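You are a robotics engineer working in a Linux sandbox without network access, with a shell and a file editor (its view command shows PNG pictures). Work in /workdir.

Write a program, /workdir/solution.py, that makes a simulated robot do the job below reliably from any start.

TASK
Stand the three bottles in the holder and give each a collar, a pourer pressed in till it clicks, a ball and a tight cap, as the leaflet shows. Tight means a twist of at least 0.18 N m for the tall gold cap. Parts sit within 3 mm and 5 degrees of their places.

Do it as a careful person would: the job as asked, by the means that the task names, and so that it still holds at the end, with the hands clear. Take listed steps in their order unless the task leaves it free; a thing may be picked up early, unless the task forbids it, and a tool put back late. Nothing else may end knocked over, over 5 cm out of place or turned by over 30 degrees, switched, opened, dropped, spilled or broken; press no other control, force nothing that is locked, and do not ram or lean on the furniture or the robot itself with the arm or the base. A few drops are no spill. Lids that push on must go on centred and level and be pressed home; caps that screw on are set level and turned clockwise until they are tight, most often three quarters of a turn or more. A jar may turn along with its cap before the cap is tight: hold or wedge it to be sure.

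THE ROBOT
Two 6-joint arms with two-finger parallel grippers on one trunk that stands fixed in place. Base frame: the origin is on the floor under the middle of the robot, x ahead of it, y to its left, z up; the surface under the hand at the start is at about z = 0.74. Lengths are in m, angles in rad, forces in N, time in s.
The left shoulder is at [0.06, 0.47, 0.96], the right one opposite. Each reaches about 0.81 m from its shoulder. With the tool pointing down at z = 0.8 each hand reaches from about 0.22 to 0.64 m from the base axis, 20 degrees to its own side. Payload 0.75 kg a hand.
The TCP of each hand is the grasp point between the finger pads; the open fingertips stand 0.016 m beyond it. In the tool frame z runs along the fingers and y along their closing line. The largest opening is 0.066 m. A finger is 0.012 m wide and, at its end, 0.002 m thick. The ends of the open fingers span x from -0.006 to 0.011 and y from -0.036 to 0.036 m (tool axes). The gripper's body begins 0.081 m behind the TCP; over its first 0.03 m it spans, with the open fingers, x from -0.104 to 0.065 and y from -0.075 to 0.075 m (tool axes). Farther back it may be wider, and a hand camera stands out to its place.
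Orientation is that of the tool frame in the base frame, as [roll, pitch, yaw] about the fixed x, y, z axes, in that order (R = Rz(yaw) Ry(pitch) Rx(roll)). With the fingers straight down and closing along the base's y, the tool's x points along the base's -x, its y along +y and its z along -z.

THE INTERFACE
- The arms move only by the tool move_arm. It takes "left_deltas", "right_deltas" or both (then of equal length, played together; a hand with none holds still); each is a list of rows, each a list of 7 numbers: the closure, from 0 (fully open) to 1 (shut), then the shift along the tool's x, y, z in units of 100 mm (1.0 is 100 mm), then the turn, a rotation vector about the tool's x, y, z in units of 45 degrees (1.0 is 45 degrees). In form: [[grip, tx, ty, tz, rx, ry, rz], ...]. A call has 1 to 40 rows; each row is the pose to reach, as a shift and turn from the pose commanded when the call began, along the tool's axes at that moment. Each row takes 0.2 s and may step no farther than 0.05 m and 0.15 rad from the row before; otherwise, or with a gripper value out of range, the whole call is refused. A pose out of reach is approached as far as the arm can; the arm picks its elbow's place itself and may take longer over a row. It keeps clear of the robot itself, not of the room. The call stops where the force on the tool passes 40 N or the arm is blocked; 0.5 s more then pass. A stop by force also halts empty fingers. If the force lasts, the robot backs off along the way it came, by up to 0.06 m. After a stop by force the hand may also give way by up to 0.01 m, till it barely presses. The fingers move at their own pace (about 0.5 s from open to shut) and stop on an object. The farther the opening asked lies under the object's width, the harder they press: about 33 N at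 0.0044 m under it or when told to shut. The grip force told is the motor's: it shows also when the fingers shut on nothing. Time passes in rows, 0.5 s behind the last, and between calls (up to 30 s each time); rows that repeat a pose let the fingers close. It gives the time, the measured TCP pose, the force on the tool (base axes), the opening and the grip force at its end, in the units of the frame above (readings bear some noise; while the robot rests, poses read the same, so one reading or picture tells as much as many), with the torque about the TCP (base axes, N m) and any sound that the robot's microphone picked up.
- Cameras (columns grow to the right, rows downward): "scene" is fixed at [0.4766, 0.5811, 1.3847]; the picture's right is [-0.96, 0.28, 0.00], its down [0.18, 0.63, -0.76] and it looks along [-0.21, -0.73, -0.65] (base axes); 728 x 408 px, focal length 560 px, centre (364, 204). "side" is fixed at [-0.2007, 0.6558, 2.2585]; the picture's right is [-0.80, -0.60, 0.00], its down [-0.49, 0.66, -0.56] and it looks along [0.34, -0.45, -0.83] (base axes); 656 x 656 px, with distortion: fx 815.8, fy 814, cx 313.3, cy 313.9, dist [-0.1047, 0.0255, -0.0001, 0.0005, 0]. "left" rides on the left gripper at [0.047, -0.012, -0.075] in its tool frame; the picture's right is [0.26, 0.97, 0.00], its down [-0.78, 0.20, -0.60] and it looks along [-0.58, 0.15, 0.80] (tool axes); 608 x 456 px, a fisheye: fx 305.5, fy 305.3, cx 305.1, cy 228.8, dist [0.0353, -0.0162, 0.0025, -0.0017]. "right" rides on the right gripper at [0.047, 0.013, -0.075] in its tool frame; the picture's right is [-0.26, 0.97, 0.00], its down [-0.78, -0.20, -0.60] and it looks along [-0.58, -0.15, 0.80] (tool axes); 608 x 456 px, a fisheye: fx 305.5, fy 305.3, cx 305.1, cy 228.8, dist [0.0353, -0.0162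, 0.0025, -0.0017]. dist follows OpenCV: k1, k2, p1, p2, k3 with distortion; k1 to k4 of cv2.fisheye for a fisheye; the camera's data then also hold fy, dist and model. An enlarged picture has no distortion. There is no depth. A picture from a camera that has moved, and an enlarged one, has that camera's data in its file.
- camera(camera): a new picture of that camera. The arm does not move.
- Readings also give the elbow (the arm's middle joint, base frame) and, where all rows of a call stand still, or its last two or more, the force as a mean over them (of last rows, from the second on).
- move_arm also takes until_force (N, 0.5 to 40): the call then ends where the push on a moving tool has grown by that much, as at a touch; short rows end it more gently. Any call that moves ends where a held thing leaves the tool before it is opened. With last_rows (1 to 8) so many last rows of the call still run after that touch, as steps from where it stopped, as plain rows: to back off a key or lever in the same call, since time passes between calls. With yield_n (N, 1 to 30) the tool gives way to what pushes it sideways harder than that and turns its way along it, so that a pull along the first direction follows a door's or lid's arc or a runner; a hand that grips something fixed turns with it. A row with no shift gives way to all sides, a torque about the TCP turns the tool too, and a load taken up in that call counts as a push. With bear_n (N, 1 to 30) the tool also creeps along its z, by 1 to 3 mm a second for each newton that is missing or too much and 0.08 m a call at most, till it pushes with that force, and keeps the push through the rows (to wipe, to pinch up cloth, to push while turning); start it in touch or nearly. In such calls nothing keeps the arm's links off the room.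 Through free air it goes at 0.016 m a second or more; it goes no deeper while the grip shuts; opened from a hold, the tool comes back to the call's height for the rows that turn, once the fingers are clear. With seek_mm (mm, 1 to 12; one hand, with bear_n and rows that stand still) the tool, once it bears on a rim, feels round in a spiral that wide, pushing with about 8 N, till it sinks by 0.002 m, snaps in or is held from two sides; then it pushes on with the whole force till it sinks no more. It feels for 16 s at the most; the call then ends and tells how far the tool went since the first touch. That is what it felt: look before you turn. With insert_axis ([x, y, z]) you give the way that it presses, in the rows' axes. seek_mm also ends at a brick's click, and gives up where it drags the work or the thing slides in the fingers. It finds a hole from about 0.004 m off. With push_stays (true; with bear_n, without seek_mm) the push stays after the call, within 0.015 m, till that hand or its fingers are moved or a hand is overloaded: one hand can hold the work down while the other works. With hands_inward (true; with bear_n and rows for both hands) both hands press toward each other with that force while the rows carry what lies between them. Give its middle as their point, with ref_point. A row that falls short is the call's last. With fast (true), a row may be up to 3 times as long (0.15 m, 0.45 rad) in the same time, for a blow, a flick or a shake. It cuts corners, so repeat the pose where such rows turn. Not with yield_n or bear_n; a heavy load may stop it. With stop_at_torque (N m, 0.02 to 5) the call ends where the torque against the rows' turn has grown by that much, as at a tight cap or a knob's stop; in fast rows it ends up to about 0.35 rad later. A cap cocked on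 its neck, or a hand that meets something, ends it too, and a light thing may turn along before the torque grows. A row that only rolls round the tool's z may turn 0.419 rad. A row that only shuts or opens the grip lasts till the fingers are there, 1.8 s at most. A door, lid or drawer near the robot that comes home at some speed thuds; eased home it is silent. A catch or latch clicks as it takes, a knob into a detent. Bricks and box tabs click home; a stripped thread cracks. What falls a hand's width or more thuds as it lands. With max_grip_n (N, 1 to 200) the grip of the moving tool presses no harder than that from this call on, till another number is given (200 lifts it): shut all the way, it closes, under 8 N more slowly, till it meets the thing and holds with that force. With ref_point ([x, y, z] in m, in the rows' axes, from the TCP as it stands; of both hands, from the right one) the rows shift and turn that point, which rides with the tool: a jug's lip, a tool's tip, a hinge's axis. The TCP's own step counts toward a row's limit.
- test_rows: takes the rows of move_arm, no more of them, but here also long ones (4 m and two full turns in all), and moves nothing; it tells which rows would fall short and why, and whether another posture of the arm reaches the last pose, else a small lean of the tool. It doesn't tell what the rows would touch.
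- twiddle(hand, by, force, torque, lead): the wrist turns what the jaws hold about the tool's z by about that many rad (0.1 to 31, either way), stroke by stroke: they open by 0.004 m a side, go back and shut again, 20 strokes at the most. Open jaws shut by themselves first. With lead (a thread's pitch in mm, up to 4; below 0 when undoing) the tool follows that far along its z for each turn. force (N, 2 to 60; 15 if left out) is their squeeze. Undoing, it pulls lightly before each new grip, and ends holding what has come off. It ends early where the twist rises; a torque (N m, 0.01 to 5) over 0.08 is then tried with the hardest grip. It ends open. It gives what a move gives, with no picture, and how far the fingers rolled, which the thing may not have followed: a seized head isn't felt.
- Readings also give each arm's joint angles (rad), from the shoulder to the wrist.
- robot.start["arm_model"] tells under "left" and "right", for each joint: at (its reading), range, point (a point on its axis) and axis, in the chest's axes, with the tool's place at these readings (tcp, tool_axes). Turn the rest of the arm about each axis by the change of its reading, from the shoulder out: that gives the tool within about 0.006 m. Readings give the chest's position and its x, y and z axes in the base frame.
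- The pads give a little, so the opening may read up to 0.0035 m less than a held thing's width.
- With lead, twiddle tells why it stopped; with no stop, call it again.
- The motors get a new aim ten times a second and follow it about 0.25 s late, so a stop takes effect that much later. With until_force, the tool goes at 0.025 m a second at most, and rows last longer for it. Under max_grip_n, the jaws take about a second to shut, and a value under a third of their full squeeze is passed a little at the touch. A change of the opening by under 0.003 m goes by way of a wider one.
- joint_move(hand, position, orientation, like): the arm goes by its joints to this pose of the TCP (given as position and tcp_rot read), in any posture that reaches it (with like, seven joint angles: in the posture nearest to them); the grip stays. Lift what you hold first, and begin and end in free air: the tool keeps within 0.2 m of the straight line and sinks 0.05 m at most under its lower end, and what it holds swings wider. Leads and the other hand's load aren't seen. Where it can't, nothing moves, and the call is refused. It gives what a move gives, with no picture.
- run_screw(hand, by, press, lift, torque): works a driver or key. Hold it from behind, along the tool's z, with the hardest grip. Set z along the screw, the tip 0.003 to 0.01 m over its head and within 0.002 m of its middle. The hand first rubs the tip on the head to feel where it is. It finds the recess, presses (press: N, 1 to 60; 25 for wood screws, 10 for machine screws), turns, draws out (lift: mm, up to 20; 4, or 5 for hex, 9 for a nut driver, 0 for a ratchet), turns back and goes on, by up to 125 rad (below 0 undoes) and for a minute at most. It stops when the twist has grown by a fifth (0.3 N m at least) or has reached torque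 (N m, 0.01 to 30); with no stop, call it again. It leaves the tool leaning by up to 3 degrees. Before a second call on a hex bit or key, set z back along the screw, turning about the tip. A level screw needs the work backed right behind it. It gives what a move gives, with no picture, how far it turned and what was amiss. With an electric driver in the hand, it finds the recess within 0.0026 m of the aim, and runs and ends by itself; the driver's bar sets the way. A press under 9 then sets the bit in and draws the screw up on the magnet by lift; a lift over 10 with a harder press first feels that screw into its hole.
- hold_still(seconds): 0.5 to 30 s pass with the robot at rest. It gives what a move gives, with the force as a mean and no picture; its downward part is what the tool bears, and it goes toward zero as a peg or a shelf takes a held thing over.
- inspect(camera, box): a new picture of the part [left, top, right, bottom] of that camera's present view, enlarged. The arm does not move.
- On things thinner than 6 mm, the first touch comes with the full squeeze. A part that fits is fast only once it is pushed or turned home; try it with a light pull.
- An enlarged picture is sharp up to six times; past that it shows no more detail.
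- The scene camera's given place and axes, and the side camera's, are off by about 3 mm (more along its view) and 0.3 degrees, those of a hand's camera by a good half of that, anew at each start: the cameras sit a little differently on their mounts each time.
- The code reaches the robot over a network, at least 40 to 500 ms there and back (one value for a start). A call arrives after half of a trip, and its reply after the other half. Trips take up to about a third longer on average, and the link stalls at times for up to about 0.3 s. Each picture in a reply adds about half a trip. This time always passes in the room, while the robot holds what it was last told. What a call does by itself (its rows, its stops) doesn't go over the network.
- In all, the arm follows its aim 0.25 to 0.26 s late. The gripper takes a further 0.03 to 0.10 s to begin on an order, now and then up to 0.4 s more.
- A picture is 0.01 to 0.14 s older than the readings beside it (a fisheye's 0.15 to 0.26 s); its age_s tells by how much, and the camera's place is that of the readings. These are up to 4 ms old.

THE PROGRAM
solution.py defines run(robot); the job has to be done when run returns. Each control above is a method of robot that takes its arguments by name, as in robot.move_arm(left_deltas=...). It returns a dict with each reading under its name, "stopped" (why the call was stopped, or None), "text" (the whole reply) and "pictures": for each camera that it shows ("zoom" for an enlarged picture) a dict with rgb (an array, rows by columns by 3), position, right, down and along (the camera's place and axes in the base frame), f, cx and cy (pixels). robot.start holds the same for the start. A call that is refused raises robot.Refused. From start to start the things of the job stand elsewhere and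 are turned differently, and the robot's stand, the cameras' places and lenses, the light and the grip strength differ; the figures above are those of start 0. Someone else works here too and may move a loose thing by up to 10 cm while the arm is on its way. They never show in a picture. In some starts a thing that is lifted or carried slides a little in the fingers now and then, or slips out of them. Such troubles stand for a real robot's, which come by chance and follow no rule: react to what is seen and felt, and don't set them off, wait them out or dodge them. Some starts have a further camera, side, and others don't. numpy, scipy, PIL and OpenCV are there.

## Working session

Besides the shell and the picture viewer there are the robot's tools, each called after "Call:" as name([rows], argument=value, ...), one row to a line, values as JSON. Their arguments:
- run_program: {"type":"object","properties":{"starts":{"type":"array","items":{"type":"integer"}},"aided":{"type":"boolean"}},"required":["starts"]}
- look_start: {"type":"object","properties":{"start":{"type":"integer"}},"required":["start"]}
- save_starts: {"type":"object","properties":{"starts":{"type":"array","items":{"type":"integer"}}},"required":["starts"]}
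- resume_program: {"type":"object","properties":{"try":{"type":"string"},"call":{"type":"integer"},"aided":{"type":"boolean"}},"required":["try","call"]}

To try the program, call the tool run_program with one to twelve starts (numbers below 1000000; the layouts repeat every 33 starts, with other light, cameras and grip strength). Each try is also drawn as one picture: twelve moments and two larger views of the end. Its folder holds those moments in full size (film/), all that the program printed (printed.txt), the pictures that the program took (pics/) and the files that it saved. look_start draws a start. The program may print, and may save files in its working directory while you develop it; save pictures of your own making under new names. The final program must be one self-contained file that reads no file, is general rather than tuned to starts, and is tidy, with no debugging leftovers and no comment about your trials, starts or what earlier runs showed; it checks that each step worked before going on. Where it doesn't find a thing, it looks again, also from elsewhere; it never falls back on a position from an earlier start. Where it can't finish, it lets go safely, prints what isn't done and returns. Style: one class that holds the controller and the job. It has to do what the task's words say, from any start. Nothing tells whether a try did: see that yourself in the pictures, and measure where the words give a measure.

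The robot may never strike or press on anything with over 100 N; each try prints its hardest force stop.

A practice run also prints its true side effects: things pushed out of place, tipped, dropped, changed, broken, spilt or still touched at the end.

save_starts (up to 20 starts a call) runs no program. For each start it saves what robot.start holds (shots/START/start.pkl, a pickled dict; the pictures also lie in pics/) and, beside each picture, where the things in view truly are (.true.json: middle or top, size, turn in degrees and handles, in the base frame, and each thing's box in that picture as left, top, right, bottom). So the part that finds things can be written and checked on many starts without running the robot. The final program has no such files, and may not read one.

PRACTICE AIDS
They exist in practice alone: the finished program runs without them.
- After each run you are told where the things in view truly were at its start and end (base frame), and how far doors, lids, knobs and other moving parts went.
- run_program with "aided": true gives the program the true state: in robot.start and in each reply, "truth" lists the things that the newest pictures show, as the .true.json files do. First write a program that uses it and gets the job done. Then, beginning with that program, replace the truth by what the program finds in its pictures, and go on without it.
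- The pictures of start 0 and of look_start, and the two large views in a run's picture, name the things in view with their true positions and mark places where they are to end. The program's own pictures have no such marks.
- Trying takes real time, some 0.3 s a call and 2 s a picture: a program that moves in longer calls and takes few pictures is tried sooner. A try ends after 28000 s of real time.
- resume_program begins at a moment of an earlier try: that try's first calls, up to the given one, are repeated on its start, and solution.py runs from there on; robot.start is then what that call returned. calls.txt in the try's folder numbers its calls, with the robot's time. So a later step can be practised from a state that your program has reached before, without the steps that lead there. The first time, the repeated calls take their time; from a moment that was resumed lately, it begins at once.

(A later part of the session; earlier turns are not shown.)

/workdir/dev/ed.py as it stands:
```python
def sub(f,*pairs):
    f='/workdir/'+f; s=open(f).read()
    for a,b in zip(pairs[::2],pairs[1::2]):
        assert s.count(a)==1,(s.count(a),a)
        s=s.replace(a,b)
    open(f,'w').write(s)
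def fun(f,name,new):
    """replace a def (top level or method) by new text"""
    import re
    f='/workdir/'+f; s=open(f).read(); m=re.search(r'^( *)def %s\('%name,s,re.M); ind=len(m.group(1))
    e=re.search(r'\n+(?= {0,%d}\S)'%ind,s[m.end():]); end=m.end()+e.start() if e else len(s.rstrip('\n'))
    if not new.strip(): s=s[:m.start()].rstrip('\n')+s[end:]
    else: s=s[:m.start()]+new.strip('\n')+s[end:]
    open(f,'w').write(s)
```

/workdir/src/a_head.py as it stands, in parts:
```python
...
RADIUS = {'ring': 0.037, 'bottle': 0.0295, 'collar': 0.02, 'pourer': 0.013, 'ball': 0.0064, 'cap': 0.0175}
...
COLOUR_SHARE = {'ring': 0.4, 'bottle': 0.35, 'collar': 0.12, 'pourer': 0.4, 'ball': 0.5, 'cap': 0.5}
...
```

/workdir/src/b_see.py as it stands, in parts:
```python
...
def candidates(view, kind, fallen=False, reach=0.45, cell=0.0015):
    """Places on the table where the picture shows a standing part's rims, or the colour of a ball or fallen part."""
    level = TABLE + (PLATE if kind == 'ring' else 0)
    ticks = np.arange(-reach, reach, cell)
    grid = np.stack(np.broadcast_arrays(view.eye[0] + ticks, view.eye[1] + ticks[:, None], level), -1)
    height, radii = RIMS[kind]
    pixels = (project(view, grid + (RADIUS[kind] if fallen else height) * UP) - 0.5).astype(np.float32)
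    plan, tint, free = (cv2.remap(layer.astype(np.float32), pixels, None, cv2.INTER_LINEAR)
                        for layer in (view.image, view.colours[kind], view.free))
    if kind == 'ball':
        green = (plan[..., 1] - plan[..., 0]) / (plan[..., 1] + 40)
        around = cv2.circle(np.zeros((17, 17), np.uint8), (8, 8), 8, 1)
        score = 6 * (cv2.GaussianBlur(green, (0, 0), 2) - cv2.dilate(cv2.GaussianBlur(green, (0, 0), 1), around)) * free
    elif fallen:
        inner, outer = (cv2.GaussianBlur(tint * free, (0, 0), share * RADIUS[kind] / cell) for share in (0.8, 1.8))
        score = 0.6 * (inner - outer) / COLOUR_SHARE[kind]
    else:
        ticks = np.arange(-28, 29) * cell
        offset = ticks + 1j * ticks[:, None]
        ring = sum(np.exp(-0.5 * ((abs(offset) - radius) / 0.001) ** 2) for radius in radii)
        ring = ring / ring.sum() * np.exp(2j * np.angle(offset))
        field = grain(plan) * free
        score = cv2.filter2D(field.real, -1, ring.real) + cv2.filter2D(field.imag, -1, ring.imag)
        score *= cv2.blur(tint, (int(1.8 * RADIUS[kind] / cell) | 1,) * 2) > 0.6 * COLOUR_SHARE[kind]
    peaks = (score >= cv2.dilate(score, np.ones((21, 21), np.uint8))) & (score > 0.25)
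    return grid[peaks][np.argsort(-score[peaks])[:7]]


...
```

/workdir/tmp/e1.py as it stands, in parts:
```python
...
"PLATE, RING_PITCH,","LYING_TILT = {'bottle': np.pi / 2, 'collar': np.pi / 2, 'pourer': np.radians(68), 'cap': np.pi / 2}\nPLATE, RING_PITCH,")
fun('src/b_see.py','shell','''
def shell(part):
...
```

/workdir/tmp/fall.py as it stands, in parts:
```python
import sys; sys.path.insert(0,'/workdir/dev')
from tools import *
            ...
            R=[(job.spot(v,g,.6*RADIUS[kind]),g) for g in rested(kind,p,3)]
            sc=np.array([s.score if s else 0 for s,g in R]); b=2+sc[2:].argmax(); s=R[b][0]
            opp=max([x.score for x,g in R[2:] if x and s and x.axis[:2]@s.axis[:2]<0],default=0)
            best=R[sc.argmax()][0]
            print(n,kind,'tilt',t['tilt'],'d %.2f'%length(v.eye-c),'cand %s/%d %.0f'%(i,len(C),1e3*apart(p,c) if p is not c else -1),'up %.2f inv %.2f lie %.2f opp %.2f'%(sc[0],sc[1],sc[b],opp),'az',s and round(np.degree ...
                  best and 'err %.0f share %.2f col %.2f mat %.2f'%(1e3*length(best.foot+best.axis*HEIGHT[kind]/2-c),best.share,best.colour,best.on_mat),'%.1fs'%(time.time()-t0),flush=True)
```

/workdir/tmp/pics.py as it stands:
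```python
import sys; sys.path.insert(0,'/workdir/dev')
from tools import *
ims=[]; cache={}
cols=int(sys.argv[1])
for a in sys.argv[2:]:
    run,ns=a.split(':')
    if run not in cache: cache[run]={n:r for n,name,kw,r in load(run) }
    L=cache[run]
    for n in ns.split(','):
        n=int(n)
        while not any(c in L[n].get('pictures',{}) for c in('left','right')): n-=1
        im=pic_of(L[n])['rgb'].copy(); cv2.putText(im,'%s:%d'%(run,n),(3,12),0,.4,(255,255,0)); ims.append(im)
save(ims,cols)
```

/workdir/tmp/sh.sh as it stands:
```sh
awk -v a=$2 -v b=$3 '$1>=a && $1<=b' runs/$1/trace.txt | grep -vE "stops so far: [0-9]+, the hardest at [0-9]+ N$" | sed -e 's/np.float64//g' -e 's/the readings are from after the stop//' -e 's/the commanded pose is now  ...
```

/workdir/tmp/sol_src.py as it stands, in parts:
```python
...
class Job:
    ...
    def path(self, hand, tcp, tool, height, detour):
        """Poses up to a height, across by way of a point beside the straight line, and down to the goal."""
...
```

```bash
cd /workdir; cat > tmp/e2.py <<'E'
import sys; sys.path.insert(0,'/workdir/dev')
from ed import *
sub('src/b_see.py',
"""    plan, tint, free = (cv2.remap(layer.astype(np.float32), pixels, None, cv2.INTER_LINEAR)
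                        for layer in (view.image, view.colours[kind], view.free))""",
"""    plan, tint, mat, free = (cv2.remap(layer.astype(np.float32), pixels, None, cv2.INTER_LINEAR)
                             for layer in (view.image, view.colours[kind], view.colours['mat'], view.free))""",
"""        inner, outer = (cv2.GaussianBlur(tint * free, (0, 0), share * RADIUS[kind] / cell) for share in (0.8, 1.8))
        score = 0.6 * (inner - outer) / COLOUR_SHARE[kind]""",
"""        inner, outer = (cv2.GaussianBlur((tint + 1 - mat) * free, (0, 0), share * RADIUS[kind] / cell)
                        for share in (0.75, 1.3))
        score = 2 * (inner - outer)""",
"""        score *= cv2.blur(tint, (int(1.8 * RADIUS[kind] / cell) | 1,) * 2) > 0.6 * COLOUR_SHARE[kind]""",
"""    score *= cv2.blur(tint, (int(1.8 * RADIUS[kind] / cell) | 1,) * 2) > 0.6 * COLOUR_SHARE[kind]""")
sub('tmp/fall.py',"sc=np.array([s.score if s else 0 for s,g in R])","M=lambda s:(s.score-.3)*s.share*len(s.weights)/200; sc=np.array([M(s) if s else 0 for s,g in R])","opp=max([x.score for","opp=max([M(x) for",
"            print(n,kind","            tr={0:0,180:1}.get(t['tilt'],2); A=[sc[0],sc[1],sc[b]]; ok=A[tr]>1.25*max(np.delete(A,tr))\n            if not ok or p is c or kind=='cap' and tr==2: print(n,kind", "'%.1fs'%(time.time()-t0),","")
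E
python tmp/e2.py; export OMP_NUM_THREADS=1; (python tmp/fall.py 026_start0 > tmp/f0.txt 2>&1; python tmp/fall.py 026_start2 > tmp/f2.txt 2>&1) & (python tmp/fall.py 026_start7 > tmp/f7.txt 2>&1; python tmp/fall.py 026_start9 > tmp/f9.txt 2>&1); wait; tail -n 99 tmp/f[0279].txt | sed -e 's/0\.\([0-9][0-9]\)/\1/g' -e 's/share 1.00//'
```

```text
==> tmp/f0.txt <==
36 cap tilt 90 d 35 cand 2/4 4 up 00 inv 00 lie 33 opp 28 az 172 err 4  col 95 mat 67
39 cap tilt 90 d 31 cand 2/7 3 up 00 inv 00 lie 44 opp 29 az 173 err 3  col 97 mat 69
41 cap tilt 90 d 15 cand 1/6 3 up 00 inv 00 lie 30 opp 26 az 172 err 3  col 94 mat 68
44 cap tilt 90 d 15 cand 1/7 5 up 00 inv 00 lie 44 opp 27 az 172 err 2  col 95 mat 54
47 cap tilt 90 d 15 cand 1/3 2 up 00 inv 00 lie 56 opp 29 az 171 err 3  col 99 mat 48
62 cap tilt 90 d 32 cand 0/7 4 up 00 inv 00 lie 35 opp 29 az -39 err 5  col 84 mat 68
65 cap tilt 90 d 31 cand 0/7 4 up 04 inv 00 lie 31 opp 28 az -129 err 6  col 99 mat 91
67 cap tilt 90 d 15 cand 0/6 4 up 00 inv 00 lie 40 opp 32 az 52 err 3  col 97 mat 94
70 cap tilt 90 d 15 cand 0/7 4 up 00 inv 00 lie 34 opp 33 az 51 err 3  col 98 mat 89
73 cap tilt 90 d 15 cand 0/2 3 up 00 inv 00 lie 40 opp 16 az 51 err 2  col 88 mat 81
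90 cap tilt 90 d 31 cand 1/6 5 up 00 inv 00 lie 45 opp 34 az -11 err 3  col 91 mat 82
93 cap tilt 90 d 32 cand 1/7 3 up 00 inv 00 lie 30 opp 22 az 171 err 4  col 94 mat 81
95 cap tilt 90 d 15 cand 0/4 3 up 00 inv 00 lie 33 opp 30 az 170 err 4  col 96 mat 79
98 cap tilt 90 d 15 cand 0/7 8 up 00 inv 00 lie 44 opp 27 az 170 err 3  col 94 mat 76
101 cap tilt 90 d 15 cand 0/2 2 up 00 inv 00 lie 48 opp 32 az 170 err 3  col 98 mat 73
149 collar tilt 180 d 33 cand 0/2 2 up 38 inv 38 lie 00 opp 00 az None err 3  col 53 mat 98
228 pourer tilt 180 d 36 cand 6/7 -1 up 00 inv 00 lie 00 opp 00 az None None
231 pourer tilt 180 d 34 cand 5/7 -1 up 00 inv 00 lie 06 opp 00 az -179 err 15  col 36 mat 59
279 bottle tilt 0 d 28 cand 1/5 5 up 00 inv 10 lie 00 opp 00 az None err 5 share 63 col 67 mat 52

==> tmp/f2.txt <==
54 cap tilt 90 d 43 cand 3/4 -1 up 00 inv 00 lie 00 opp 00 az None None
57 cap tilt 90 d 31 cand 1/3 11 up 00 inv 00 lie 30 opp 30 az -80 err 7  col 96 mat 56
59 cap tilt 90 d 15 cand 0/2 12 up 00 inv 00 lie 37 opp 19 az -79 err 6  col 94 mat 51
62 cap tilt 90 d 15 cand 2/4 9 up 00 inv 00 lie 34 opp 33 az -78 err 6  col 98 mat 40
65 cap tilt 90 d 15 cand 0/1 6 up 00 inv 00 lie 45 opp 32 az -79 err 6  col 98 mat 44
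110 collar tilt 0 d 32 cand 1/6 -1 up 86 inv 44 lie 00 opp 00 az None err 5  col 08 mat 1.00
257 bottle tilt 90 d 31 cand 0/4 -1 up 00 inv 00 lie 40 opp 00 az -59 err 8  col 72 mat 76

==> tmp/f7.txt <==
64 cap tilt 90 d 32 cand 0/5 3 up 00 inv 00 lie 37 opp 31 az -101 err 4  col 91 mat 90
67 cap tilt 90 d 32 cand 0/6 4 up 01 inv 00 lie 24 opp 23 az 79 err 4  col 97 mat 93
69 cap tilt 90 d 15 cand 0/2 2 up 00 inv 00 lie 38 opp 30 az 79 err 4  col 1.00 mat 48
133 collar tilt 0 d 34 cand 3/7 -1 up 86 inv 27 lie 00 opp 00 az None err 6  col 27 mat 1.00

==> tmp/f9.txt <==
37 cap tilt 180 d 31 cand 1/7 7 up 46 inv 54 lie 03 opp 02 az -26 err 7  col 86 mat 94
59 cap tilt 90 d 34 cand 0/7 1 up 07 inv 00 lie 37 opp 26 az -174 err 5  col 98 mat 94
62 cap tilt 90 d 31 cand 0/6 2 up 00 inv 00 lie 34 opp 27 az 7 err 2  col 94 mat 95
64 cap tilt 90 d 15 cand 0/7 1 up 00 inv 00 lie 28 opp 23 az 6 err 2  col 97 mat 90
67 cap tilt 90 d 15 cand 0/7 2 up 00 inv 00 lie 45 opp 42 az 7 err 2  col 98 mat 79
70 cap tilt 90 d 15 cand 0/4 5 up 00 inv 00 lie 39 opp 32 az 7 err 2  col 94 mat 78
86 cap tilt 118 d 35 cand 2/7 -1 up 00 inv 00 lie 00 opp 00 az None None
89 cap tilt 118 d 32 cand 0/3 4 up 00 inv 00 lie 24 opp 17 az -123 err 8  col 84 mat 38
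151 pourer tilt 0 d 34 cand 0/7 2 up 56 inv 55 lie 03 opp 00 az 125 err 3  col 98 mat 99
271 bottle tilt 90 d 34 cand 1/3 -1 up 00 inv 00 lie 00 opp 00 az None None
274 bottle tilt 90 d 30 cand 2/3 6 up 00 inv 00 lie 00 opp 00 az None None
276 bottle tilt 90 d 15 cand 0/4 14 up 00 inv 00 lie 00 opp 00 az None None
```

```bash
cd /workdir; sed -i "s/im=pic_of(L\[n\])\['rgb'\].copy();/im=pic_of(L[n])['rgb'][:int(os.environ.get('H',456)),int(os.environ.get('X',0)):608-int(os.environ.get('X',0))].copy();/" tmp/pics.py; rm -f tmp/m1.png; H=280 X=130 python tmp/pics.py 4 026_start0:44,47,73,101 026_start2:59,65,240 026_start7:69 026_start9:70,67,276,274; ls tmp/m1.png
```

```text
tmp/m1.png
```

View /workdir/tmp/m1.png

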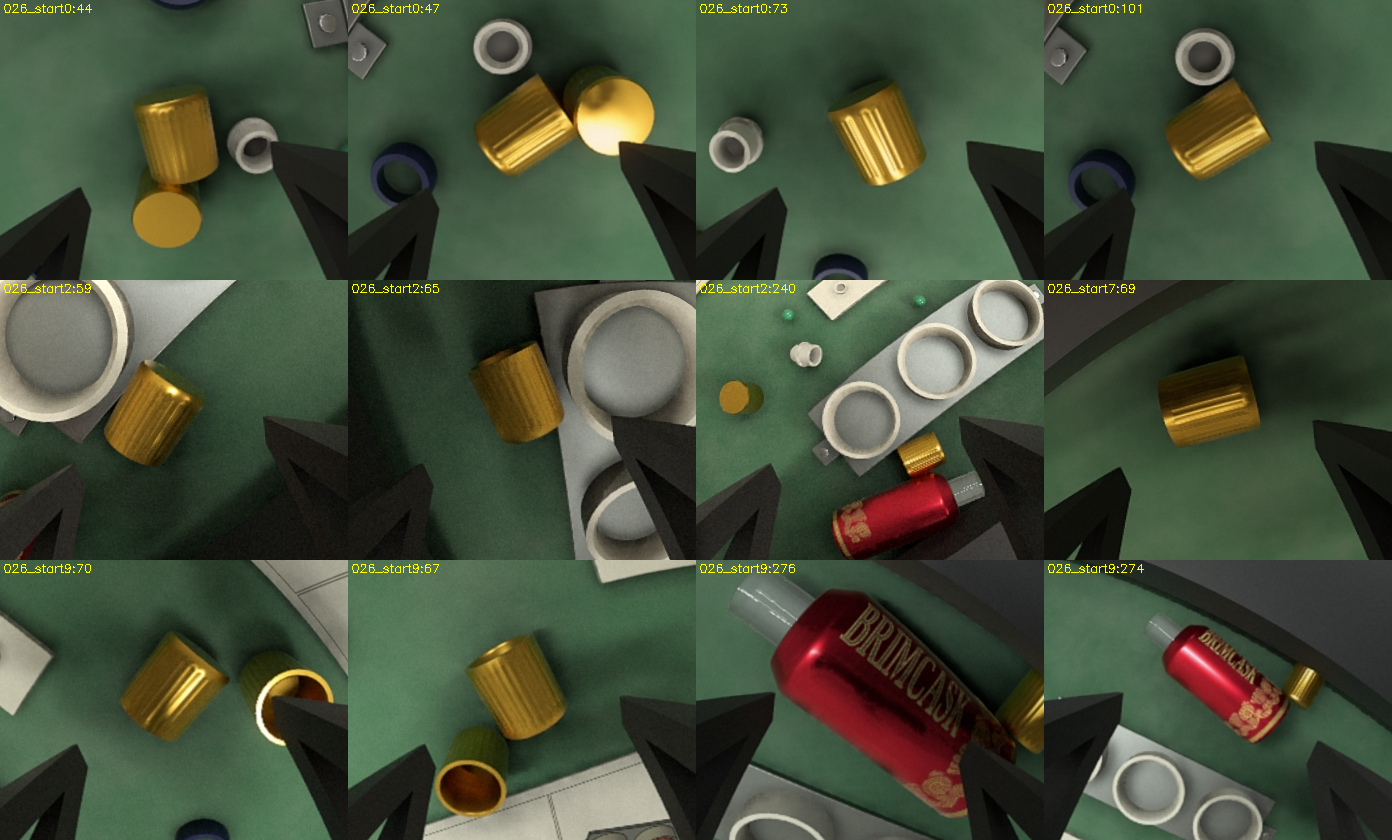

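```bash
cd /workdir; cat tmp/go.py | head -20; python tmp/go.py 2>&1 | tail -30 | cut -c1-170; grep -n "held" runs/025_start14/trace.txt | tail -5; ls runs/025_start14/v*.jpg | tail -4
```

```text
import sys,glob,re,numpy as np
n=0
for f in sorted(glob.glob('/workdir/runs/%s*/trace.txt'%sys.argv[1])):
    for l in open(f):
        if ' settle' in l: s=np.array(re.search(r'\[(.*?)\]',l).group(1).split(),float)
        if 'PICK' in l: first=True
        if 'DELIVER' in l and first: s0=s
        m=re.search(r'^(\d+) \S+ held (\w+) mid \[(.*?)\] axis \[(.*?)\] score (\S+)',l)
        if m and first:
            first=False; n+=1; p=np.array(m.group(3).split(),float)
            if abs(p[2]-12+s0[2])>2 or abs(p[0]-4)>3 or float(m.group(5))<.36: print(f.split('/')[-2],m.group(1),m.group(2),p,'settle',s0,m.group(4),m.group(5))
print(n)
Traceback (most recent call last):
  File "/workdir/tmp/go.py", line 3, in <module>
    for f in sorted(glob.glob('/workdir/runs/%s*/trace.txt'%sys.argv[1])):
                                                            ~~~~~~~~^^^
IndexError: list index out of range
55:30 82/137 held ball mid [ 3.7  0.2 12.2] axis [ 0.    -0.001 -1.   ] score 0.58 share 0.58
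83:48 103/164 held bottle mid [ 4.5  0.1 12.7] axis [-0.003 -0.001 -1.   ] score 0.58 share 0.80
124:72 140/205 held bottle mid [8.  0.3 3.5] axis [ 0.012  0.013 -1.   ] score 0.25 share 0.72
runs/025_start14/v048.jpg
runs/025_start14/v065.jpg
runs/025_start14/v067.jpg
runs/025_start14/v072.jpg
```

```bash
cd /workdir; python tmp/go.py '02[2345]' 2>&1 | tail -30 | cut -c1-170; sh tmp/sh.sh 025_start14 66 75
```

```text
Traceback (most recent call last):
  File "/workdir/tmp/go.py", line 9, in <module>
    if m and first:
             ^^^^^
NameError: name 'first' is not defined. Did you mean: 'list'?
66 134/195 follow r miss [ 1. 2. -1. -1. -2. 2.] .++.-. F [1.0, 3.2, 4.8] w 0.039
67 134/197 spot bottle [ 0.304 -0.067 0.74 ] d [0.1 0.8 0.5] score 0.60 share 0.97 col 0.48
67 134/197 settle [ 0.5 0.7 -4.4]
68 135/198 follow r miss [-0. 2. -2. -0. -4. 1.] .+..-. F [-1.7, -1.5, 3.8] w 0.039
68 135/198 settle [ 0.9 1. -0.3]
70 137/200 follow r miss [ 2. -4. -4. 0. 3. 3.] .--.+. F [-0.4, -0.3, -9.6] w 0.0257
70 137/200 DELIVER right bottle ring [ 0.411 -0.143 0.746] az 40
70 137/200 route right [ 0.466 -0.202 0.934] cost 0.21 h 0.946 via [0. 0.] gap 20 slack 0.58 dips 0 9 rows 0.0s
71 140/203 follow r miss [ 1. -4. 10. 2. -2. 1.] .++.-. F [2.2, 1.3, 4.4] w 0.0257
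72 140/205 held bottle mid [8. 0.3 3.5] axis [ 0.012 0.013 -1. ] score 0.25 share 0.72
72 140/205 spot ring [ 0.411 -0.143 0.746] d [ 0.4 -0.4 1.5] score 0.73 share 1.00 col 0.55
```

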